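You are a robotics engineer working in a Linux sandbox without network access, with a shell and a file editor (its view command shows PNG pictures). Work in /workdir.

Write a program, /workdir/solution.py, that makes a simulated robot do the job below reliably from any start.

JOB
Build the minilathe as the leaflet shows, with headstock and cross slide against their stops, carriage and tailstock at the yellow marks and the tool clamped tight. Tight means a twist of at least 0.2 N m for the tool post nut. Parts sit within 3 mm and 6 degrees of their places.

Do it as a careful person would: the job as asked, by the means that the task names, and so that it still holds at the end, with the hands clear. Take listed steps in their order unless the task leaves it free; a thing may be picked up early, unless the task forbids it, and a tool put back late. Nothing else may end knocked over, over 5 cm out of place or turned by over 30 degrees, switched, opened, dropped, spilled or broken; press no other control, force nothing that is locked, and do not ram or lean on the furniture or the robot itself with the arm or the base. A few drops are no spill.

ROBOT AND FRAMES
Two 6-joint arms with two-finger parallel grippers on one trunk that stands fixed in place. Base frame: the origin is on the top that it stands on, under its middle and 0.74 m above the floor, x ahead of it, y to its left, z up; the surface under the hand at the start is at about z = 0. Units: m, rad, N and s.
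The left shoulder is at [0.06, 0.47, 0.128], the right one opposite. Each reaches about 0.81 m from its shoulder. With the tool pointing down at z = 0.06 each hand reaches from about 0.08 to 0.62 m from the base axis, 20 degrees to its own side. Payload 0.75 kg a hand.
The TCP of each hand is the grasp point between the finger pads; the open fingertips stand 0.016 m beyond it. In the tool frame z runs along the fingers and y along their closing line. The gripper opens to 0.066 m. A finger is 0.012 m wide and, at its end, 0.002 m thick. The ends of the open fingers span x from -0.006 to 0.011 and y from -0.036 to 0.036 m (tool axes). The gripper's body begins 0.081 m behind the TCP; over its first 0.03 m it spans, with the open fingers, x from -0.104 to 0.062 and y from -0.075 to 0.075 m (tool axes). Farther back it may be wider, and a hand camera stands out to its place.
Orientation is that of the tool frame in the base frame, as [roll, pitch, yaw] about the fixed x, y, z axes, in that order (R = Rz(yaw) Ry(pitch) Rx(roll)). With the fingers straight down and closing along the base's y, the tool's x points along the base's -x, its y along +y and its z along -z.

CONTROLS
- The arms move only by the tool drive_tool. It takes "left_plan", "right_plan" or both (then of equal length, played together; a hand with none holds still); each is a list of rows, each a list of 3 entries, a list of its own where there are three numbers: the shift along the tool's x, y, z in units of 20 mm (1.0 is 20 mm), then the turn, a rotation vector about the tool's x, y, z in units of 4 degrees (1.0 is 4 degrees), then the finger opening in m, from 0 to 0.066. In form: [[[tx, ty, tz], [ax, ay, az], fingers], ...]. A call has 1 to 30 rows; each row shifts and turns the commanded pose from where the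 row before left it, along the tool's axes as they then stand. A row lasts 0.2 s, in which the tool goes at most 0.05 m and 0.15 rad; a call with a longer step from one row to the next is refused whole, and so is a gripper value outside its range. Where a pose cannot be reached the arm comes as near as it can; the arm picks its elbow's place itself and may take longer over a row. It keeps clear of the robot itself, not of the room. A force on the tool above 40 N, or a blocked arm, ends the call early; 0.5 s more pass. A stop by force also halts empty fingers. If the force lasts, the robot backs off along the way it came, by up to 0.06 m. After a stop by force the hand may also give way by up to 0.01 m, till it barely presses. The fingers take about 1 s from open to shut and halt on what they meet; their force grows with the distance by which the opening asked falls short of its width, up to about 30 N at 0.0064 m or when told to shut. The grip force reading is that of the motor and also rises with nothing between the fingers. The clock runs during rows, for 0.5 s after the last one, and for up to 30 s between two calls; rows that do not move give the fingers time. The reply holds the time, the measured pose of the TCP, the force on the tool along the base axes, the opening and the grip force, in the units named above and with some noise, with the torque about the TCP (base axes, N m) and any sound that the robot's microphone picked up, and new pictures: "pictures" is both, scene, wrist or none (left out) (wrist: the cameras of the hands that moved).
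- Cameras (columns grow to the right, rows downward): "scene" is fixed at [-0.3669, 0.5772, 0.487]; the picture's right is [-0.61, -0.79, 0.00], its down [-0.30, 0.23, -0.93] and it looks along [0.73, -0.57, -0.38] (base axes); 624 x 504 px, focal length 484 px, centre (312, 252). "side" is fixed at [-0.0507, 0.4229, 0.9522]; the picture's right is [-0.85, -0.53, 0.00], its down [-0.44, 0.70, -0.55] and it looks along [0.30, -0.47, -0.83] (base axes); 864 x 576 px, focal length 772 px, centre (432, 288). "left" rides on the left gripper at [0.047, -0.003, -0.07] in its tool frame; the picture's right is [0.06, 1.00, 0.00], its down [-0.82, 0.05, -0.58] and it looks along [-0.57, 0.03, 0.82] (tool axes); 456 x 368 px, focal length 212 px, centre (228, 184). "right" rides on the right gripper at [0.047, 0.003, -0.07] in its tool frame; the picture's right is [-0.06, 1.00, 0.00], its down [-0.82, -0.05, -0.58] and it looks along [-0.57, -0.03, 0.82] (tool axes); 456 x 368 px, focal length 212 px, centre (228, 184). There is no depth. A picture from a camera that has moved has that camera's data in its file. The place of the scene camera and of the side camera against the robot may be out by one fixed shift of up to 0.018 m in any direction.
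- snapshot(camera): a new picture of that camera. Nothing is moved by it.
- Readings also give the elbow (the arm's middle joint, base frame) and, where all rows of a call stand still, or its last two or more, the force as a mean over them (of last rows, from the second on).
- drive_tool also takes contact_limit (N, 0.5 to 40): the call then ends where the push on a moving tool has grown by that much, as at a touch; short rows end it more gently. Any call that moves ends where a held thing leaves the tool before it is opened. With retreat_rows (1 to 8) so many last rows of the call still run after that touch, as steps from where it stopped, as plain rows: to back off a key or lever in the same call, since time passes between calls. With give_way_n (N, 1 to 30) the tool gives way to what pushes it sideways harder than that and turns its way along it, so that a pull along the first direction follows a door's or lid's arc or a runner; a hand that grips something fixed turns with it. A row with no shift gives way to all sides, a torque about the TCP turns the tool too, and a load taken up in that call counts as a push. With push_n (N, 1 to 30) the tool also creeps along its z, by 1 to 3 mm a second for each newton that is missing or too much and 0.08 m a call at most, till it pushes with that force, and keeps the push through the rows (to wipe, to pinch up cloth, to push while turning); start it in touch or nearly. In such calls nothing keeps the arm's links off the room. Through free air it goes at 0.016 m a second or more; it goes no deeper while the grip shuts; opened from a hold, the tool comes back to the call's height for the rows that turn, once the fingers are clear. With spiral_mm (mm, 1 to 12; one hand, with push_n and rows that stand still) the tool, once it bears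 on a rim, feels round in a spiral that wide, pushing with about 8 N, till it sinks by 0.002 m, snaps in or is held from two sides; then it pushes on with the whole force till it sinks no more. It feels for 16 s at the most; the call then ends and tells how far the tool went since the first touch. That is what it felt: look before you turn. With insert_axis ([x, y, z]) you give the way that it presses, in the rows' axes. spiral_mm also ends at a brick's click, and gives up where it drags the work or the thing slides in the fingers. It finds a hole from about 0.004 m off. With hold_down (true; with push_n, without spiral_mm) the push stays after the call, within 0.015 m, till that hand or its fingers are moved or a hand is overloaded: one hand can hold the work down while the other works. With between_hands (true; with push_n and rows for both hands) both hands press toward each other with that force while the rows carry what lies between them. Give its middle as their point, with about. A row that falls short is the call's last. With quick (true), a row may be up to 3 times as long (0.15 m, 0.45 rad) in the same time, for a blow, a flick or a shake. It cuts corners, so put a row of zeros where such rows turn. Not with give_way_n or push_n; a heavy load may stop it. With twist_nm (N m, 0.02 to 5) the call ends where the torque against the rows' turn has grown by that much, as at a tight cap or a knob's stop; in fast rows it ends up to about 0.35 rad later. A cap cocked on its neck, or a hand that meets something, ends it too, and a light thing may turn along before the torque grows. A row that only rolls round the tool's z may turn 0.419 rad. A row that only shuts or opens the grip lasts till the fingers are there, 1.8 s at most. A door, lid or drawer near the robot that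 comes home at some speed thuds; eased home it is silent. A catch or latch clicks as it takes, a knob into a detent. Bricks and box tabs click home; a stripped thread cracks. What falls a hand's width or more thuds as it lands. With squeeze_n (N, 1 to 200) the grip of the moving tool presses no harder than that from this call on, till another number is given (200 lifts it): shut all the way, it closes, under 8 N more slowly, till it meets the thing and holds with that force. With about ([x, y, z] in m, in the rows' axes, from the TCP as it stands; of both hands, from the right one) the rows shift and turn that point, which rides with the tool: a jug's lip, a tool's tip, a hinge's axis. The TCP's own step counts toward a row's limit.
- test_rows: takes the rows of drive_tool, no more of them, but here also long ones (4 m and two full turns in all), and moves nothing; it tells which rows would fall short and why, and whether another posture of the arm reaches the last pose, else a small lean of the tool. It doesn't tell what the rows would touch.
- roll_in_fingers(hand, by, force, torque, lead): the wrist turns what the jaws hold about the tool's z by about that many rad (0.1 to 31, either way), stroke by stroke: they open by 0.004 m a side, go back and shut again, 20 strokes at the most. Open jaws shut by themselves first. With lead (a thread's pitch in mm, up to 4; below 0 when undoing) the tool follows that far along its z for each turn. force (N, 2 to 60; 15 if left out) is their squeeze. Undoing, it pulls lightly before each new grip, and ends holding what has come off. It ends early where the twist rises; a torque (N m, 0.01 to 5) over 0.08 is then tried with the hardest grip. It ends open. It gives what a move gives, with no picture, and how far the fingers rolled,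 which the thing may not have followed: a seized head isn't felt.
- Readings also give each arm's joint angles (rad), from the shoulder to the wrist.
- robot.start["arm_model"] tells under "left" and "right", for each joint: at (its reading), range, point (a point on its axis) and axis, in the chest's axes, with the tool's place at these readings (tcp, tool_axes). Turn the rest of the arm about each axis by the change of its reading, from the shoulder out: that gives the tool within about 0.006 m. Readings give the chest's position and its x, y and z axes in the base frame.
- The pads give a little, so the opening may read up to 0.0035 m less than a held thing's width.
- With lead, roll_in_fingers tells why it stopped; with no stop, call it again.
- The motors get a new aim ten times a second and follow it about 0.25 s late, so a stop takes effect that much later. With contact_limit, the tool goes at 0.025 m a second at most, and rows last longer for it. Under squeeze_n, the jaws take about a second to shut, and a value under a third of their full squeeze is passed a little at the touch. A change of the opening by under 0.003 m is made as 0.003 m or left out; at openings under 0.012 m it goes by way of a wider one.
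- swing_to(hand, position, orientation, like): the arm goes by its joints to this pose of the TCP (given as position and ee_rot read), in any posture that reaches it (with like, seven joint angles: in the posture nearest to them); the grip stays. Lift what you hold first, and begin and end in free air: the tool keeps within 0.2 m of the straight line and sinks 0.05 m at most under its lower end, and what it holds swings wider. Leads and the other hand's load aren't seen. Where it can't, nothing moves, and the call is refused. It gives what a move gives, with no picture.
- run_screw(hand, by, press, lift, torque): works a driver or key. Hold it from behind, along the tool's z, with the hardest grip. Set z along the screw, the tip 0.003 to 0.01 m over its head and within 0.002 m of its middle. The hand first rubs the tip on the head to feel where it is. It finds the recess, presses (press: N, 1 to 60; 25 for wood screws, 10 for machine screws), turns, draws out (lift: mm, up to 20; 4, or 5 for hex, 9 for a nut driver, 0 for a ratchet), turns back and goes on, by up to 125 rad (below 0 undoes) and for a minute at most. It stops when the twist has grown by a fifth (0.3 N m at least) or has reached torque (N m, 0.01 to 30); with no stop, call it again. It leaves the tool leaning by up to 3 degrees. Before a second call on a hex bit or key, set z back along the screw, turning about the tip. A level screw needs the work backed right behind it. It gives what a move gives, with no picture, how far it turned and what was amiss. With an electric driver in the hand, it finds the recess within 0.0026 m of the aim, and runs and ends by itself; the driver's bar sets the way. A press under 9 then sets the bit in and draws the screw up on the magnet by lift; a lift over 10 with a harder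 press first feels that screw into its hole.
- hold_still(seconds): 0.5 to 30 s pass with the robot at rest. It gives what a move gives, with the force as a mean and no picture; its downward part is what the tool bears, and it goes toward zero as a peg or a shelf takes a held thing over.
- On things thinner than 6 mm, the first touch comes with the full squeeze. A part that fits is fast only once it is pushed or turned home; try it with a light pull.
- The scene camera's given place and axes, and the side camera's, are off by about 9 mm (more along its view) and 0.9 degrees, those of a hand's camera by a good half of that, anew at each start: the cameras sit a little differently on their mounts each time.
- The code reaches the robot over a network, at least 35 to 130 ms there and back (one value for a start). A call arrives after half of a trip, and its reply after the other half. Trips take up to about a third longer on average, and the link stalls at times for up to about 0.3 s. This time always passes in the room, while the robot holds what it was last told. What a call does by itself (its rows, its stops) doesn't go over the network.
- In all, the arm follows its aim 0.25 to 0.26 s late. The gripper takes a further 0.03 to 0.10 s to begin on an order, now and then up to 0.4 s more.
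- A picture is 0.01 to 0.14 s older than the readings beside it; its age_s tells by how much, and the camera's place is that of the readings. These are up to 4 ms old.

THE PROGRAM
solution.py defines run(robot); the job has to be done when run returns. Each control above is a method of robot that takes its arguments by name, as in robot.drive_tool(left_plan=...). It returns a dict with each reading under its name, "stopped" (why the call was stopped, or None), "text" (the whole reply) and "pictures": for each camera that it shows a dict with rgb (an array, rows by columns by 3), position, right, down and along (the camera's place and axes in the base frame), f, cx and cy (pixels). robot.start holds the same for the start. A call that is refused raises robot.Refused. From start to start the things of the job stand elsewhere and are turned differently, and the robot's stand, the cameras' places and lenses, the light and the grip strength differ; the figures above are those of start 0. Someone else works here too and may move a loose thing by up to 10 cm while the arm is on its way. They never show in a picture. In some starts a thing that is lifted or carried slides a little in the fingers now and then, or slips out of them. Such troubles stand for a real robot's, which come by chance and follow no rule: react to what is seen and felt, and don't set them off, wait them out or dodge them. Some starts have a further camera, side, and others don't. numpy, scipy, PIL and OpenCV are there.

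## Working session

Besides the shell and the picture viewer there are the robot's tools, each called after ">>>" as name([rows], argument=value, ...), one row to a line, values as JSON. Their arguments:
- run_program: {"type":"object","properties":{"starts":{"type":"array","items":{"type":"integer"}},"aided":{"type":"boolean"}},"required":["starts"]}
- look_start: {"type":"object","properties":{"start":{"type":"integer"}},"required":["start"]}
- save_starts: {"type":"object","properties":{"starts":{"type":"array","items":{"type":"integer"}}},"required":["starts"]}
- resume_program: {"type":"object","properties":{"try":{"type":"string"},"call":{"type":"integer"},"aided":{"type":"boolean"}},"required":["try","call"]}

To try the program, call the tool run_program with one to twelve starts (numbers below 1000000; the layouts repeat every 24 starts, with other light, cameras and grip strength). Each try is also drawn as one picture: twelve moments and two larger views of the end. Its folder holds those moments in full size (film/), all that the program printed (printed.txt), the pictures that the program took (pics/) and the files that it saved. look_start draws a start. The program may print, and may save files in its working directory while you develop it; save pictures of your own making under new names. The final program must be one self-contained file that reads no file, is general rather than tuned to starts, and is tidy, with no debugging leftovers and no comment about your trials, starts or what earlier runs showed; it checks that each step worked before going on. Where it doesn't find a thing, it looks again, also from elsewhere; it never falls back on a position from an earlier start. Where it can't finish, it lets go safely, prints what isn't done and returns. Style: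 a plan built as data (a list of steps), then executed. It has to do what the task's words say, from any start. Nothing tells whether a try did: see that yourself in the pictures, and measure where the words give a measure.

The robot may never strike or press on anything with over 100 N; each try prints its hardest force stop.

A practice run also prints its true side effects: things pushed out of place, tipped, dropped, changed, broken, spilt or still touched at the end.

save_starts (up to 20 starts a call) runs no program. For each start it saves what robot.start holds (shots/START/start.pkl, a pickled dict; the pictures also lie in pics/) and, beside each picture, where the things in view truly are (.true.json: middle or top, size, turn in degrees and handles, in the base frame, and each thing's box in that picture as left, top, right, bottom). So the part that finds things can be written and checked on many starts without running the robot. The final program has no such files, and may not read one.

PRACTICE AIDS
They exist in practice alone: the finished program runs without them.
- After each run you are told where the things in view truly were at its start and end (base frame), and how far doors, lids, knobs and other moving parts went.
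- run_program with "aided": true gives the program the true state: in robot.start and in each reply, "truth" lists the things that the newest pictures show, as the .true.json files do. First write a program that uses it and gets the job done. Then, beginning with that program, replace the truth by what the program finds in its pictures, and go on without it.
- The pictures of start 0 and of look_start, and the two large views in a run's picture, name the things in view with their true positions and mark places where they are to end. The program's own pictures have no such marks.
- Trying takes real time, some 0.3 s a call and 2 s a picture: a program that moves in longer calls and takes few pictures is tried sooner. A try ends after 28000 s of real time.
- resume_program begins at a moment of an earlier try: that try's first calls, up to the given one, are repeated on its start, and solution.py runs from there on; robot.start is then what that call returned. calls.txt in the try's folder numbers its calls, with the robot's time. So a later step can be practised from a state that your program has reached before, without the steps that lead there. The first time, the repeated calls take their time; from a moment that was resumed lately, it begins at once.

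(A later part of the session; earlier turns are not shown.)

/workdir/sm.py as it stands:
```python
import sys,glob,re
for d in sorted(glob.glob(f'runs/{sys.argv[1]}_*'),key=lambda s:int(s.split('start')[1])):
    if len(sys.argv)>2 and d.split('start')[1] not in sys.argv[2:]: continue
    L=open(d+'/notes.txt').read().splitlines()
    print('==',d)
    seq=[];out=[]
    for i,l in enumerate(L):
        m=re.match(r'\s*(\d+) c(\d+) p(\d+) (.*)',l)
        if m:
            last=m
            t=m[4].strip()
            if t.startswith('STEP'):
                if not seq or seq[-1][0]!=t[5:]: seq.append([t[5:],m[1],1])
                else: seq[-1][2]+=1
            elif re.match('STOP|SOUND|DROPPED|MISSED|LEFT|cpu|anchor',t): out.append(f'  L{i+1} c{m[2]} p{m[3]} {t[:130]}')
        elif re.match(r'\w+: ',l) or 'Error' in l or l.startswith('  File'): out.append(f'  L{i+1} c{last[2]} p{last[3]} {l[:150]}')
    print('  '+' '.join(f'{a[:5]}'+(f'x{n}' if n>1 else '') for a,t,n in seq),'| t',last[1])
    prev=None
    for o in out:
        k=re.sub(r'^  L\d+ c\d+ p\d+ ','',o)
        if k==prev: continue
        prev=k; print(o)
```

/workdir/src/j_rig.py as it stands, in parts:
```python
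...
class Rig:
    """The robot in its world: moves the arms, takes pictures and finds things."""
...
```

>>> run_program(starts=[1,2,3,6,8,9])

```text
start 1: the program ran to its end; ended at 2032 s after 854 calls; force stops 0; side effects: kl centre is still touched; picture: runs/026_start1/film.png
truly, at the start (base frame, m): lathe bed middle [0.332, -0.104, 0.026], turned -90.0 degrees; headstock middle [0.429, -0.351, 0.038], turned 85.0 degrees; spindle gear middle [0.297, 0.25, 0.033], turned -92.0 degrees; motor unit middle [0.467, 0.05, 0.02], turned 115.0 degrees; gear guard middle [0.41, 0.252, 0.078], turned -90.0 degrees; lathe chuck middle [0.339, 0.188, 0.035], turned -91.0 degrees; carriage middle [0.288, -0.371, 0.029], turned -15.0 degrees; cross slide middle [0.287, 0.128, 0.038], turned -90.0 degrees; tool post middle [0.147, 0.026, 0.006], turned -46.0 degrees; turning tool middle [0.456, -0.133, 0.023], turned -95.0 degrees; clamp ring middle [0.248, -0.167, 0.004], turned 146.0 degrees; tailstock middle [0.512, -0.509, 0.034], turned -167.0 degrees; tail centre middle [0.315, -0.474, 0.028], turned 105.0 degrees; end stop middle [0.323, -0.612, 0.021], turned -158.0 degrees; handwheel middle [0.262, 0.19, 0.029], turned -90.0 degrees; handwheel middle [0.219, -0.464, 0.029], turned -75.0 degrees
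truly, at the end (base frame, m): lathe bed middle [0.332, -0.104, 0.026], turned -90.0 degrees; headstock middle [0.332, -0.005, 0.071], turned -90.0 degrees; spindle gear middle [0.332, 0.028, 0.082], turned 122.0 degrees; motor unit middle [0.332, 0.003, 0.12], turned -90.0 degrees; gear guard middle [0.332, 0.032, 0.075], turned -90.0 degrees; lathe chuck middle [0.332, -0.045, 0.081], turned 0.0 degrees; carriage middle [0.332, -0.109, 0.049], turned -91.0 degrees; cross slide middle [0.309, -0.109, 0.074], turned -91.0 degrees; tool post middle [0.305, -0.109, 0.076], turned -92.0 degrees; turning tool middle [0.302, -0.099, 0.078], turned -92.0 degrees; clamp ring middle [0.305, -0.109, 0.086], turned 136.0 degrees; tailstock middle [0.332, -0.211, 0.066], turned 90.0 degrees; tail centre middle [0.331, -0.169, 0.115], turned 162.0 degrees; end stop middle [0.323, -0.612, 0.021], turned -158.0 degrees; handwheel middle [0.262, 0.19, 0.029], turned -90.0 degrees; handwheel middle [0.219, -0.464, 0.029], turned -74.0 degrees
  2032 c854 p688 LEFT ['tailstock', 'centre', 'stop', 'wheel', 'wheel']

start 2: the program ran to its end; ended at 1415 s after 624 calls; force stops 0; side effects: none; picture: runs/026_start2/film.png
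truly, at the start (base frame, m): lathe bed middle [0.332, -0.104, 0.026], turned -90.0 degrees; headstock middle [0.423, -0.477, 0.05], turned -50.0 degrees; spindle gear middle [0.291, 0.244, 0.033], turned -89.0 degrees; motor unit middle [0.414, 0.165, 0.032], turned 37.0 degrees; gear guard middle [0.404, 0.239, 0.078], turned -93.0 degrees; lathe chuck middle [0.329, 0.18, 0.035], turned -98.0 degrees; carriage middle [0.233, -0.345, 0.022], turned 88.0 degrees; cross slide middle [0.274, 0.123, 0.038], turned -93.0 degrees; tool post middle [0.166, -0.204, 0.006], turned 161.0 degrees; turning tool middle [0.463, -0.177, 0.023], turned -87.0 degrees; clamp ring middle [0.243, -0.139, 0.004], turned 149.0 degrees; tailstock middle [0.332, -0.599, 0.034], turned 141.0 degrees; tail centre middle [0.352, -0.51, 0.028], turned 89.0 degrees; end stop middle [0.193, -0.546, 0.021], turned 12.0 degrees; handwheel middle [0.253, 0.186, 0.029], turned -93.0 degrees; handwheel middle [0.262, -0.476, 0.029], turned -98.0 degrees
truly, at the end (base frame, m): lathe bed middle [0.332, -0.104, 0.026], turned -90.0 degrees; headstock middle [0.332, -0.005, 0.071], turned -90.0 degrees; spindle gear middle [0.332, 0.028, 0.082], turned 180.0 degrees; motor unit middle [0.332, 0.003, 0.12], turned -90.0 degrees; gear guard middle [0.332, 0.032, 0.075], turned -90.0 degrees; lathe chuck middle [0.332, -0.045, 0.082], turned 0.0 degrees; carriage middle [0.332, -0.11, 0.049], turned -91.0 degrees; cross slide middle [0.31, -0.11, 0.074], turned -92.0 degrees; tool post middle [0.305, -0.11, 0.076], turned -92.0 degrees; turning tool middle [0.304, -0.1, 0.078], turned -92.0 degrees; clamp ring middle [0.305, -0.109, 0.086], turned 7.0 degrees; tailstock middle [0.333, -0.207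, 0.066], turned -90.0 degrees; tail centre middle [0.332, -0.18, 0.082], turned 171.0 degrees; end stop middle [0.193, -0.546, 0.021], turned 12.0 degrees; handwheel middle [0.253, 0.186, 0.029], turned -93.0 degrees; handwheel middle [0.262, -0.476, 0.03], turned -145.0 degrees
  1415 c624 p483 LEFT ['stop', 'wheel', 'wheel']

start 3: the program did not end by itself; ended at 9235 s after 6302 calls; force stops 0; side effects: kl stop is still touched; picture: runs/026_start3/film.png
truly, at the start (base frame, m): lathe bed middle [0.332, -0.154, 0.026], turned -90.0 degrees; headstock middle [0.465, -0.46, 0.038], turned 3.0 degrees; spindle gear middle [0.254, 0.21, 0.033], turned -89.0 degrees; motor unit middle [0.444, 0.128, 0.028], turned 38.0 degrees; gear guard middle [0.367, 0.213, 0.078], turned -89.0 degrees; lathe chuck middle [0.297, 0.149, 0.035], turned -92.0 degrees; carriage middle [0.333, -0.48, 0.029], turned 2.0 degrees; cross slide middle [0.193, 0.043, 0.038], turned 2.0 degrees; tool post middle [0.445, 0.011, 0.006], turned 139.0 degrees; turning tool middle [0.474, -0.175, 0.023], turned -93.0 degrees; clamp ring middle [0.233, -0.063, 0.004], turned -4.0 degrees; tailstock middle [0.54, -0.572, 0.03], turned 173.0 degrees; tail centre middle [0.355, -0.568, 0.028], turned 106.0 degrees; end stop middle [0.417, -0.638, 0.013], turned -74.0 degrees; handwheel middle [0.22, 0.15, 0.029], turned -89.0 degrees; handwheel middle [0.259, -0.561, 0.029], turned -80.0 degrees
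truly, at the end (base frame, m): lathe bed middle [0.332, -0.152, 0.026], turned -90.0 degrees; headstock middle [0.333, -0.053, 0.071], turned -90.0 degrees; spindle gear middle [0.332, -0.021, 0.082], turned 132.0 degrees; motor unit middle [0.333, -0.045, 0.12], turned -90.0 degrees; gear guard middle [0.333, -0.017, 0.075], turned -90.0 degrees; lathe chuck middle [0.333, -0.094, 0.081], turned 124.0 degrees; carriage middle [0.332, -0.158, 0.049], turned -91.0 degrees; cross slide middle [0.311, -0.158, 0.074], turned -91.0 degrees; tool post middle [0.306, -0.158, 0.076], turned -92.0 degrees; turning tool middle [0.305, -0.148, 0.078], turned -92.0 degrees; clamp ring middle [0.306, -0.157, 0.086], turned -110.0 degrees; tailstock middle [0.332, -0.256, 0.066], turned -90.0 degrees; tail centre middle [0.332, -0.218, 0.081], turned 18.0 degrees; end stop middle [0.334, -0.298, 0.043], turned -90.0 degrees; handwheel middle [0.22, 0.15, 0.029], turned -89.0 degrees; handwheel middle [0.259, -0.561, 0.03], turned -144.0 degrees

start 6: the program ran to its end; ended at 817 s after 290 calls; force stops 0; side effects: kl gear is still touched; picture: runs/026_start6/film.png
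truly, at the start (base frame, m): lathe bed middle [0.229, -0.166, 0.026], turned 73.0 degrees; headstock middle [0.431, -0.425, 0.038], turned -87.0 degrees; spindle gear middle [0.22, 0.241, 0.033], turned -80.0 degrees; motor unit middle [0.385, 0.157, 0.032], turned -93.0 degrees; gear guard middle [0.333, 0.245, 0.078], turned -89.0 degrees; lathe chuck middle [0.263, 0.18, 0.035], turned -96.0 degrees; carriage middle [0.249, -0.402, 0.029], turned -90.0 degrees; cross slide middle [0.228, 0.054, 0.026], turned -103.0 degrees; tool post middle [0.356, -0.021, 0.006], turned 7.0 degrees; turning tool middle [0.428, -0.096, 0.023], turned -91.0 degrees; clamp ring middle [0.446, -0.28, 0.004], turned -48.0 degrees; tailstock middle [0.452, -0.561, 0.034], turned -97.0 degrees; tail centre middle [0.3, -0.499, 0.028], turned 90.0 degrees; end stop middle [0.348, -0.594, 0.021], turned -108.0 degrees; handwheel middle [0.186, 0.181, 0.029], turned -89.0 degrees; handwheel middle [0.209, -0.466, 0.029], turned -91.0 degrees
truly, at the end (base frame, m): lathe bed middle [0.229, -0.166, 0.026], turned 73.0 degrees; headstock middle [0.231, -0.159, 0.071], turned -108.0 degrees; spindle gear middle [0.217, -0.205, 0.111], turned -12.0 degrees; motor unit middle [0.385, 0.157, 0.032], turned -93.0 degrees; gear guard middle [0.333, 0.245, 0.078], turned -89.0 degrees; lathe chuck middle [0.263, 0.18, 0.035], turned -96.0 degrees; carriage middle [0.249, -0.402, 0.029], turned -90.0 degrees; cross slide middle [0.228, 0.054, 0.026], turned -103.0 degrees; tool post middle [0.356, -0.021, 0.006], turned 7.0 degrees; turning tool middle [0.428, -0.096, 0.023], turned -91.0 degrees; clamp ring middle [0.446, -0.28, 0.004], turned -48.0 degrees; tailstock middle [0.452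, -0.561, 0.034], turned -97.0 degrees; tail centre middle [0.3, -0.499, 0.028], turned 90.0 degrees; end stop middle [0.348, -0.594, 0.021], turned -108.0 degrees; handwheel middle [0.186, 0.181, 0.029], turned -89.0 degrees; handwheel middle [0.209, -0.466, 0.029], turned -90.0 degrees
   816 c290 p249 LEFT ['headstock', 'gear', 'chuck', 'motor', 'guard', 'carriage', 'slide', 'post', 'tool', 'ring', 'nut', 'tailstock', 'centre', 'stop', 'wheel', 'wheel']

start 8: the program ran to its end; ended at 320 s after 61 calls; force stops 0; side effects: none; picture: runs/026_start8/film.png
truly, at the start (base frame, m): lathe bed middle [0.201, -0.153, 0.026], turned -123.0 degrees; headstock middle [0.379, -0.496, 0.05], turned -92.0 degrees; spindle gear middle [0.247, 0.2, 0.033], turned -90.0 degrees; motor unit middle [0.47, 0.094, 0.02], turned 21.0 degrees; gear guard middle [0.36, 0.202, 0.078], turned -90.0 degrees; lathe chuck middle [0.289, 0.138, 0.035], turned -92.0 degrees; carriage middle [0.293, -0.427, 0.029], turned 158.0 degrees; cross slide middle [0.132, 0.081, 0.026], turned 9.0 degrees; tool post middle [0.417, -0.311, 0.018], turned 20.0 degrees; turning tool middle [0.412, -0.216, 0.023], turned -93.0 degrees; clamp ring middle [0.479, -0.466, 0.004], turned -102.0 degrees; tailstock middle [0.356, -0.643, 0.034], turned -48.0 degrees; tail centre middle [0.299, -0.534, 0.028], turned 90.0 degrees; end stop middle [0.19, -0.574, 0.033], turned -173.0 degrees; handwheel middle [0.212, 0.14, 0.029], turned -90.0 degrees; handwheel middle [0.208, -0.501, 0.029], turned -98.0 degrees
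truly, at the end (base frame, m): lathe bed middle [0.201, -0.153, 0.026], turned -123.0 degrees; headstock middle [0.379, -0.496, 0.05], turned -92.0 degrees; spindle gear middle [0.247, 0.2, 0.033], turned -90.0 degrees; motor unit middle [0.47, 0.094, 0.02], turned 21.0 degrees; gear guard middle [0.36, 0.202, 0.078], turned -90.0 degrees; lathe chuck middle [0.289, 0.138, 0.035], turned -92.0 degrees; carriage middle [0.293, -0.427, 0.029], turned 158.0 degrees; cross slide middle [0.132, 0.081, 0.026], turned 9.0 degrees; tool post middle [0.417, -0.311, 0.018], turned 20.0 degrees; turning tool middle [0.412, -0.216, 0.023], turned -93.0 degrees; clamp ring middle [0.479, -0.466, 0.004], turned -102.0 degrees; tailstock middle [0.356, -0.643, 0.034], turned -48.0 degrees; tail centre middle [0.299, -0.534, 0.028], turned 90.0 degrees; end stop middle [0.19, -0.574, 0.033], turned -173.0 degrees; handwheel middle [0.212, 0.14, 0.029], turned -90.0 degrees; handwheel middle [0.208, -0.501, 0.029], turned -98.0 degrees
    raise Trouble(f"the {arm.name} arm stopped short")

start 9: the program ran to its end; ended at 710 s after 248 calls; force stops 0; side effects: kl gear is still touched; picture: runs/026_start9/film.png
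truly, at the start (base frame, m): lathe bed middle [0.332, -0.104, 0.026], turned -90.0 degrees; headstock middle [0.454, -0.461, 0.038], turned -13.0 degrees; spindle gear middle [0.287, 0.257, 0.033], turned -83.0 degrees; motor unit middle [0.475, 0.146, 0.027], turned 150.0 degrees; gear guard middle [0.4, 0.26, 0.078], turned -89.0 degrees; lathe chuck middle [0.33, 0.196, 0.035], turned -95.0 degrees; carriage middle [0.316, -0.398, 0.029], turned -152.0 degrees; cross slide middle [0.185, 0.116, 0.026], turned 164.0 degrees; tool post middle [0.223, -0.242, 0.006], turned 16.0 degrees; turning tool middle [0.448, -0.085, 0.023], turned -90.0 degrees; clamp ring middle [0.351, -0.297, 0.004], turned 80.0 degrees; tailstock middle [0.426, -0.596, 0.023], turned -67.0 degrees; tail centre middle [0.296, -0.492, 0.028], turned 85.0 degrees; end stop middle [0.267, -0.601, 0.021], turned 125.0 degrees; handwheel middle [0.253, 0.198, 0.029], turned -89.0 degrees; handwheel middle [0.209, -0.451, 0.029], turned -95.0 degrees
truly, at the end (base frame, m): lathe bed middle [0.332, -0.104, 0.026], turned -90.0 degrees; headstock middle [0.332, -0.148, 0.071], turned 89.0 degrees; spindle gear middle [0.333, -0.1, 0.111], turned -177.0 degrees; motor unit middle [0.475, 0.146, 0.027], turned 150.0 degrees; gear guard middle [0.4, 0.26, 0.078], turned -89.0 degrees; lathe chuck middle [0.33, 0.196, 0.035], turned -95.0 degrees; carriage middle [0.316, -0.398, 0.029], turned -152.0 degrees; cross slide middle [0.185, 0.116, 0.026], turned 164.0 degrees; tool post middle [0.223, -0.242, 0.006], turned 16.0 degrees; turning tool middle [0.448, -0.085, 0.023], turned -90.0 degrees; clamp ring middle [0.351, -0.297, 0.004], turned 80.0 degrees; tailstock middle [0.426, -0.596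, 0.023], turned -67.0 degrees; tail centre middle [0.296, -0.492, 0.028], turned 85.0 degrees; end stop middle [0.267, -0.601, 0.021], turned 125.0 degrees; handwheel middle [0.253, 0.198, 0.029], turned -89.0 degrees; handwheel middle [0.209, -0.451, 0.029], turned -95.0 degrees
   710 c248 p219 LEFT ['headstock', 'gear', 'chuck', 'motor', 'guard', 'carriage', 'slide', 'post', 'tool', 'ring', 'nut', 'tailstock', 'centre', 'stop', 'wheel', 'wheel']
```

```bash
cd /workdir && python3 sm.py 026 | cut -c1-220 | head -150
```

```text
== runs/026_start1
  heads gear heads chuck motor guard carri slidex2 postx2 tool slide ring nutx11 slide tails centrx2 tails centrx2 tails centrx5 | t 2032
  L427 c656 p530 centre: the centre doesn't go in
  L434 c668 p538 centre: the centre can't be reached
  L466 c709 p572 centre: the centre doesn't go in
  L473 c721 p580 centre: the centre can't be reached
  L489 c745 p598 centre: the centre isn't where it was
  L493 c757 p607 MISSED [('bed', np.float64(20.0)), ('centre', inf)]
  L495 c791 p635 MISSED [('centre', inf)]
  L507 c824 p663 centre: the centre can't be reached
  L530 c851 p687 centre: the centre doesn't go in
  L532 c853 p688 centre: there's no place for the centre
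  L535 c854 p688 LEFT ['tailstock', 'centre', 'stop', 'wheel', 'wheel']
  L537 c854 p688 cpu 435.145841925
== runs/026_start2
  heads gear chuck motor guard carri slidex2 post tool ring nutx10 tails centrx2 tails stopx9 | t 1415
  L128 c226 p184 slide: the fingers don't get round the slide
  L374 c570 p453 STOP None s body; short by 0.006 m and 0.0 rad) right joints allow a turn about the tool's z of: [0.349, 0.0] chest position: [0.0
  L375 c570 p453 stop: the right arm stopped short
  L379 c576 p456 STOP None s body; short by 0.004 m and 0.0 rad) right joints allow a turn about the tool's z of: [0.349, 0.0] chest position: [0.0
  L380 c576 p456 stop: the right arm stopped short
  L384 c583 p460 STOP None body; short by 0.007 m and 0.017 rad) right joints allow a turn about the tool's z of: [0.349, 0.0] chest position: [0.0
  L385 c583 p460 stop: the right arm stopped short
  L389 c590 p464 STOP None s body; short by 0.007 m and 0.0 rad) right joints allow a turn about the tool's z of: [0.349, 0.0] chest position: [0.0
  L390 c590 p464 stop: the right arm stopped short
  L394 c597 p468 STOP None s body; short by 0.007 m and 0.0 rad) right joints allow a turn about the tool's z of: [0.349, 0.0] chest position: [0.0
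  L395 c597 p468 stop: the right arm stopped short
  L399 c604 p472 STOP None s body; short by 0.007 m and 0.0 rad) right joints allow a turn about the tool's z of: [0.349, 0.0] chest position: [0.0
  L400 c604 p472 stop: the right arm stopped short
  L404 c611 p476 STOP None s body; short by 0.007 m and 0.0 rad) right joints allow a turn about the tool's z of: [0.349, 0.0] chest position: [0.0
  L405 c611 p476 stop: the right arm stopped short
  L409 c617 p479 STOP None s body; short by 0.003 m and 0.0 rad) right joints allow a turn about the tool's z of: [0.349, 0.0] chest position: [0.0
  L410 c617 p479 stop: the right arm stopped short
  L414 c623 p482 STOP None s body; short by 0.003 m and 0.0 rad) right joints allow a turn about the tool's z of: [0.349, 0.0] chest position: [0.0
  L415 c623 p482 stop: the right arm stopped short
  L416 c624 p483 LEFT ['stop', 'wheel', 'wheel']
  L418 c624 p483 cpu 301.222767512
== runs/026_start3
  heads gear heads chuck gear chuck motor guard carri slide postx5 tool ring nutx10 slide tails centr tails stopx4 | t 9234
  L166 c305 p242 STOP stopped in row 5 (right hand): the held thing left the tool; the commanded pose is now the measured one t position: [0.0001, 
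  L167 c305 p242 post: the right arm stopped short
  L168 c306 p242 DROPPED post [453.51  21.78 123.01]
  L169 c306 p242 MISSED [('post', inf)]
  L175 c320 p253 post: the right arm can't reach
  L178 c323 p254 STOP stopped in row 6 (right hand): the held thing left the tool; the commanded pose is now the measured one t position: [0.0001, 
  L179 c323 p254 post: the right arm stopped short
  L180 c324 p254 DROPPED post [430.62 -25.07 125.68]
  L181 c324 p254 MISSED [('post', inf)]
  L3808 c4048 p3904 stop: the stop doesn't go in
== runs/026_start6
  headsx2 gearx9 | t 816
  L78 c169 p135 gear: the gear doesn't go in
  L206 c290 p249 LEFT ['headstock', 'gear', 'chuck', 'motor', 'guard', 'carriage', 'slide', 'post', 'tool', 'ring', 'nut', 'tailstock', 'centre', '
  L208 c290 p249 cpu 166.112861604
== runs/026_start8
   | t 320
  L11 c61 p49 STOP None 's body; short by 0.006 m and 0.017 rad) right joints allow a turn about the tool's z of: [0.0, 0.0] chest position: [-0
  L13 c61 p49   File "solution.py", line 2428, in run_
  L16 c61 p49   File "solution.py", line 1883, in explore
  L19 c61 p49   File "solution.py", line 1925, in find
  L22 c61 p49   File "solution.py", line 1900, in examine
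  L25 c61 p49   File "solution.py", line 1894, in views
  L28 c61 p49   File "solution.py", line 1806, in go
  L30 c61 p49   File "solution.py", line 1748, in drive
  L33 c61 p49   File "solution.py", line 1738, in send
  L36 c61 p49 cpu 86.209138985
== runs/026_start9
  heads gearx9 | t 710
  L56 c121 p100 gear: the gear doesn't go in
  L191 c248 p219 LEFT ['headstock', 'gear', 'chuck', 'motor', 'guard', 'carriage', 'slide', 'post', 'tool', 'ring', 'nut', 'tailstock', 'centre', '
  L193 c248 p219 cpu 172.528215422
```

```bash
cd /workdir
sed -n 375,420p runs/026_start3/notes.txt | cut -c1-170; echo ...; grep -n "STEP" runs/026_start3/notes.txt | tail -8; sed -n 3800,3830p runs/026_start3/notes.txt | cut -c1-170; tail -3 runs/026_start3/notes.txt | cut -c1-170; ls -la runs/026_start3/log.pkl; df -h /workdir | tail -1
```

```text
  1437 c590 p461   standoff right [ 2.1  -3.23  1.21  0.34  0.76  0.49] 0.83/159
  1444 c595 p465   gripped [ 0.26 -0.67  0.07 -0.04 -0.14 -0.16] 0.76/163 width 45.8 45.4
  1447 c597 p467   lifted [-1.02 -0.14 -2.32  0.17  0.26 -0.13] 0.84/152 trim [-0.03  0.07  0.07  0.03 -0.01  0.02]
  1447 c597 p467  plan tailstock right cost 3.2 mark 0 w 46 tilt 14 75
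  1454 c598 p468   brought [-0.39  1.21  1.55  0.5  -0.05  0.31] 0.81/166 slip [-0.04 -0.25 -0.6   0.18 -0.04 -0.04]
  1456 c599 p469     line 4.5 [ 0.03 -0.   12.23] 0.3 0.81/171 0.93/64
  1457 c600 p470     line 4.4 [-0.7  -0.01  1.4 ] 0.3 0.83/172 0.87/84
  1458 c601 p471     line 2.4 [-0.29 -0.    0.28] 0.3 0.82/174 0.85/84
  1460 c602 p472     push 3.9 -> 60.1 [-0.08 -0.    1.09] 0.4 0 bias [0.  0.  0.4] onto [-0.02 -0.02 -0.  ] 0.83/173 0.85/74
  1461 c603 p473     push 1.5 -> 58.4 [0.25 0.   1.05] 0.3 0 bias [0.1  0.   0.66] onto [-0.1  -0.03 -0.  ] 0.84/172 0.84/72
  1462 c604 p474     push 7.6 -> 51.2 [-0.31 -0.    1.14] 0.2 0 bias [-0.06 -0.    0.85] onto [-0.18 -0.04 -0.  ] 0.84/174 0.85/66
  1464 c605 p475     push 22.1 -> 29.8 [-0.31 -0.    0.82] 0.3 0 bias [-0.16 -0.    0.84] onto [-0.18 -0.11 -0.  ] 0.81/167 0.81/50
  1466 c606 p476     push 29.8 -> 0.1 [-0.21 -0.    0.65] 0.4 0 bias [-0.18 -0.    0.76] onto [-0.14 -0.18 -0.  ] 0.86/127 0.79/100
  1472 c611 p479   released 0.2 [-0.05 -0.    0.21] 0.4 0.82/123
  1472 c611 p479 STEP centre
  1472 c611 p479  plan centre right cost 14.4 shaft 0 w 16 tilt 21 21
  1489 c614 p480   standoff right [ 2.12 -0.33  0.41 -1.31 -0.54 -0.63] 0.82/56
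  1495 c619 p484   gripped [-0.54 -0.12 -0.18 -0.25 -0.07  0.04] 0.79/72 width 14.6 15.8
  1498 c621 p486   lifted [ 0.53 -0.75  0.14 -0.32 -0.08  0.01] 0.76/38 trim [-0.1   0.01 -0.02  0.17 -0.07 -0.17]
  1498 c621 p486  plan centre right cost 9.0 shaft 0 w 15 tilt 21 21
  1504 c622 p487   brought [ 0.08 -0.3   1.23  0.36 -0.86 -0.1 ] 0.83/43 slip [-0.05 -0.55 -0.15  0.54 -0.08  0.07]
  1505 c623 p488     line 2.7 [-0.94 -0.03 10.3 ] 0.7 0.85/37 0.96/87
  1507 c624 p489     line 3.3 [-0.26 -0.    0.03] 0.6 0.87/39 0.96/108
  1508 c625 p490     line 2.4 [-0.72 -0.01  0.37] 0.4 0.87/39 0.95/107
  1509 c626 p491     line 1.8 [-0.66 -0.01  0.31] 0.1 0.87/39 0.95/103
  1510 c627 p492     line 1.9 [-0.29 -0.   -0.14] 0.1 0.86/39 0.96/106
  1512 c628 p493     push 3.4 -> 28.9 [ 0.42  0.01 -0.42] 0.1 0 bias [0. 0. 0.] onto [-0.12  0.03 -0.01] 0.86/39 0.96/105
  1513 c629 p494     push 1.6 -> 27.9 [0.58 0.   0.2 ] 0.2 0 bias [0. 0. 0.] onto [-0.02  0.27 -0.02] 0.87/33 0.94/96
  1514 c630 p495     push 1.5 -> 27.4 [0.53 0.   0.15] 0.2 0 bias [0. 0. 0.] onto [-0.07  0.2  -0.02] 0.87/33 0.96/94
  1515 c631 p496     push 1.5 -> 26.6 [0.25 0.   0.05] 0.2 0 bias [0.1  0.   0.02] onto [-0.02  0.3  -0.03] 0.86/34 0.93/98
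  1517 c632 p497     push 5.4 -> 22.2 [0.5  0.   0.45] 0.2 0 bias [0.26 0.   0.19] onto [-0.07  0.31 -0.03] 0.85/32 0.94/92
  1518 c633 p498     push 14.3 -> 10.5 [0.61 0.   0.58] 0.7 0 bias [0.4  0.   0.35] onto [-0.06 -0.58 -0.26] 0.83/24 0.93/118
  1520 c634 p499     push 10.5 -> 2.0 [ 0.49 -0.    1.  ] 0.5 0 bias [0.43 0.   0.61] onto [-0.09 -0.92 -0.29] 0.73/17 0.96/121
  1521 c635 p500     push 2.0 -> 2.1 [ 0.37 -0.    1.05] 0.4 1 bias [ 0.41 -0.    0.79] onto [-0.06 -1.18 -0.28] 0.73/16 0.95/120
  1523 c636 p501     push 2.1 -> 2.0 [ 0.42 -0.    1.15] 0.4 2 bias [ 0.41 -0.    0.93] onto [-0.03 -1.53 -0.28] 0.78/16 0.96/122
  1526 c637 p502     push 2.0 -> 2.2 [ 0.68 -0.01  1.3 ] 0.4 3 bias [ 0.52 -0.    1.08] onto [ 0.03 -1.97 -0.27] 0.73/16 0.95/120
  1529 c638 p503     push 2.2 -> 2.0 [ 0.26 -0.01  1.47] 0.5 4 bias [ 0.42 -0.01  1.23] onto [ 0.1  -2.1  -0.26] 0.74/16 0.95/122
  1534 c642 p505   released 0.9 [ 0.01 -0.    0.04] 0.4 0.75/31
  1534 c642 p505 STEP tailstock
  1546 c645 p507   inspected tailstock 1.6 [0.37 0.   0.17] 0.8 1.6 [0.13 0.   0.26] 0.3 0.93/307
  1546 c645 p507  plan tailstock right cost 1.3 mark 0 w 45 tilt 15 15
  1555 c647 p508   standoff right [-0.23  0.69  0.16  0.21 -0.05  0.1 ] 0.94/287
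  1562 c652 p512   gripped [ 0.38  0.36 -0.47 -0.14 -0.06 -0.27] 0.92/281 width 45.8 45.4
  1562 c652 p512  plan tailstock right cost 0.7 mark 0 w 46 tilt 15 15
  1564 c653 p513     push 1.8 -> 1.5 [-0.24 -0.    0.2 ] 0.5 1 bias [-0.09 -0.    0.32] onto [0.03 0.02 0.  ] 0.93/266 0.94/196
  1566 c654 p514     push 1.5 -> -0.2 [-0.32 -0.    0.32] 0.3 0 bias [-0.19 -0.    0.32] onto [0.03 0.01 0.  ] 0.92/266 0.94/193
...
365:  1384 c570 p450 STEP slide
373:  1426 c587 p460 STEP tailstock
389:  1472 c611 p479 STEP centre
413:  1534 c642 p505 STEP tailstock
422:  1574 c659 p517 STEP stop
3809:  6153 c4050 p3905 STEP stop
4936:  7694 c5176 p5030 STEP stop
5657:  8688 c5896 p5749 STEP stop
  6140 c4041 p3897     push 2.5 -> 11.2 [ 0.92 -4.73 -0.  ] 0.8 8 bias [0. 0. 0.] onto [-0.75  0.74  0.  ] 0.88/132 0.68/218
  6142 c4042 p3898     push 2.5 -> 11.2 [ 1.06 -5.09 -0.  ] 0.9 9 bias [0. 0. 0.] onto [-0.75  0.7   0.  ] 0.88/132 0.65/216
  6144 c4043 p3899     push -3.8 -> 14.1 [-0.37 -5.52 -0.  ] 0.7 0 bias [0. 0. 0.] onto [-0.02 -0.   -0.  ] 0.89/132 0.69/223
  6145 c4044 p3900     push -0.9 -> 14.0 [-0.36 -5.16 -0.  ] 0.6 0 bias [0. 0. 0.] onto [-0.04 -0.01 -0.  ] 0.89/132 0.71/229
  6146 c4045 p3901     push -1.0 -> 14.2 [-0.13 -5.12 -0.  ] 0.5 0 bias [0. 0. 0.] onto [-0.04 -0.02 -0.  ] 0.89/132 0.72/229
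  6148 c4046 p3902     push -0.8 -> 14.2 [ 0.07 -5.01 -0.  ] 0.5 0 bias [0. 0. 0.] onto [-0.04 -0.   -0.  ] 0.89/132 0.70/230
  6149 c4047 p3903     push -0.8 -> 14.3 [ 0.28 -4.93 -0.  ] 0.6 0 bias [0. 0. 0.] onto [ 0.04 -0.01 -0.  ] 0.89/132 0.71/231
  6150 c4048 p3904     push -0.7 -> 14.4 [ 0.42 -4.89 -0.  ] 0.6 0 bias [0. 0. 0.] onto [ 0.03 -0.01 -0.  ] 0.89/132 0.69/231
stop: the stop doesn't go in
  6153 c4050 p3905 STEP stop
  6153 c4050 p3905  plan stop right cost 2.3 drop 0 w 45 tilt 49 49
  6156 c4051 p3906   brought [ 0.27 -4.71 -1.59 -0.28 -0.25 -0.46] 0.91/128 slip [-0.08 -0.   -0.08  0.05 -0.09 -0.04]
  6157 c4052 p3907     line 14.3 [-0.4  -4.31 -0.  ] 0.2 0.86/94 0.83/255
  6159 c4053 p3908     line 4.4 [-0.28 -2.65 -0.  ] 0.1 0.87/132 0.75/239
  6160 c4054 p3909     line 2.0 [ 0.12 -0.72 -0.  ] 0.2 0.86/132 0.72/243
  6162 c4055 p3910     line 1.8 [-0.46 -0.26 -0.  ] 0.2 0.86/132 0.74/243
  6163 c4056 p3911     push 3.3 -> 11.7 [0.85 0.64 0.  ] 0.5 0 bias [0. 0. 0.] onto [-0.04  0.02  0.  ] 0.89/132 0.76/249
  6164 c4057 p3912     push 3.2 -> 11.7 [0.94 0.75 0.  ] 0.5 0 bias [0. 0. 0.] onto [-0.06  0.06  0.  ] 0.88/131 0.77/249
  6166 c4058 p3913     push 3.2 -> 11.7 [0.99 0.79 0.  ] 0.6 0 bias [0. 0. 0.] onto [-0.07  0.09  0.  ] 0.90/131 0.76/251
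  6167 c4059 p3914     push 3.2 -> 11.7 [1.06 0.8  0.  ] 0.6 0 bias [0. 0. 0.] onto [-0.1   0.08  0.  ] 0.89/131 0.72/248
  6168 c4060 p3915     push 3.2 -> 11.7 [1.12 0.86 0.  ] 0.6 0 bias [0. 0. 0.] onto [-0.11  0.12  0.  ] 0.89/131 0.74/250
  6170 c4061 p3916     push 3.2 -> 11.7 [1.19 0.87 0.  ] 0.6 0 bias [0. 0. 0.] onto [-0.05  0.13  0.  ] 0.89/131 0.74/254
  6171 c4062 p3917     push 3.2 -> 11.7 [1.21 0.86 0.  ] 0.7 0 bias [0. 0. 0.] onto [-0.05  0.12  0.  ] 0.89/131 0.75/250
  6172 c4063 p3918     push 3.2 -> 11.7 [1.25 0.87 0.  ] 0.7 0 bias [0. 0. 0.] onto [-0.08  0.14  0.  ] 0.89/131 0.76/252
  6174 c4064 p3919     push 3.2 -> 11.7 [1.28 0.89 0.  ] 0.7 0 bias [0. 0. 0.] onto [-0.09  0.13  0.  ] 0.88/131 0.75/253
  6175 c4065 p3920     push 3.2 -> 11.7 [1.27 0.87 0.  ] 0.7 0 bias [0. 0. 0.] onto [-0.11  0.1   0.  ] 0.89/131 0.74/251
  6176 c4066 p3921     push 3.2 -> 11.7 [1.28 0.88 0.  ] 0.8 0 bias [0. 0. 0.] onto [-0.1   0.09  0.  ] 0.88/131 0.75/252
  6178 c4067 p3922     push 3.2 -> 11.7 [1.29 0.88 0.  ] 0.8 0 bias [0. 0. 0.] onto [-0.11  0.09  0.  ] 0.89/131 0.76/252
  6179 c4068 p3923     push 3.2 -> 11.8 [1.28 0.87 0.  ] 0.8 0 bias [0. 0. 0.] onto [-0.14  0.06  0.  ] 0.88/131 0.74/253
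  6180 c4069 p3924     push 3.3 -> 11.8 [1.29 0.87 0.  ] 0.8 0 bias [0. 0. 0.] onto [-0.15  0.05  0.  ] 0.88/131 0.74/252
  6181 c4070 p3925     push 3.3 -> 11.8 [1.28 0.87 0.  ] 0.8 0 bias [0. 0. 0.] onto [-0.17  0.04  0.  ] 0.88/131 0.75/253
  9231 c6299 p6152     push 3.2 -> 11.7 [1.43 0.46 0.  ] 0.7 0 bias [0. 0. 0.] onto [-0.22  0.28  0.  ] 0.85/90 0.68/245
  9232 c6300 p6153     push 3.2 -> 11.7 [1.43 0.47 0.  ] 0.8 0 bias [0. 0. 0.] onto [-0.2   0.28  0.  ] 0.85/90 0.68/244
  9234 c6301 p6154     push 3.2 -> 11.8 [1.53 0.48 0.  ] 0.8 0 bias [0. 0. 0.] onto [-0.24  0.26  0.  ] 0.86/90 0.69/244
-rw-r--r-- 1 agent agent 392106534 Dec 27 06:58 runs/026_start3/log.pkl
/dev/vda        252G  6.3G   75G   8% /
```

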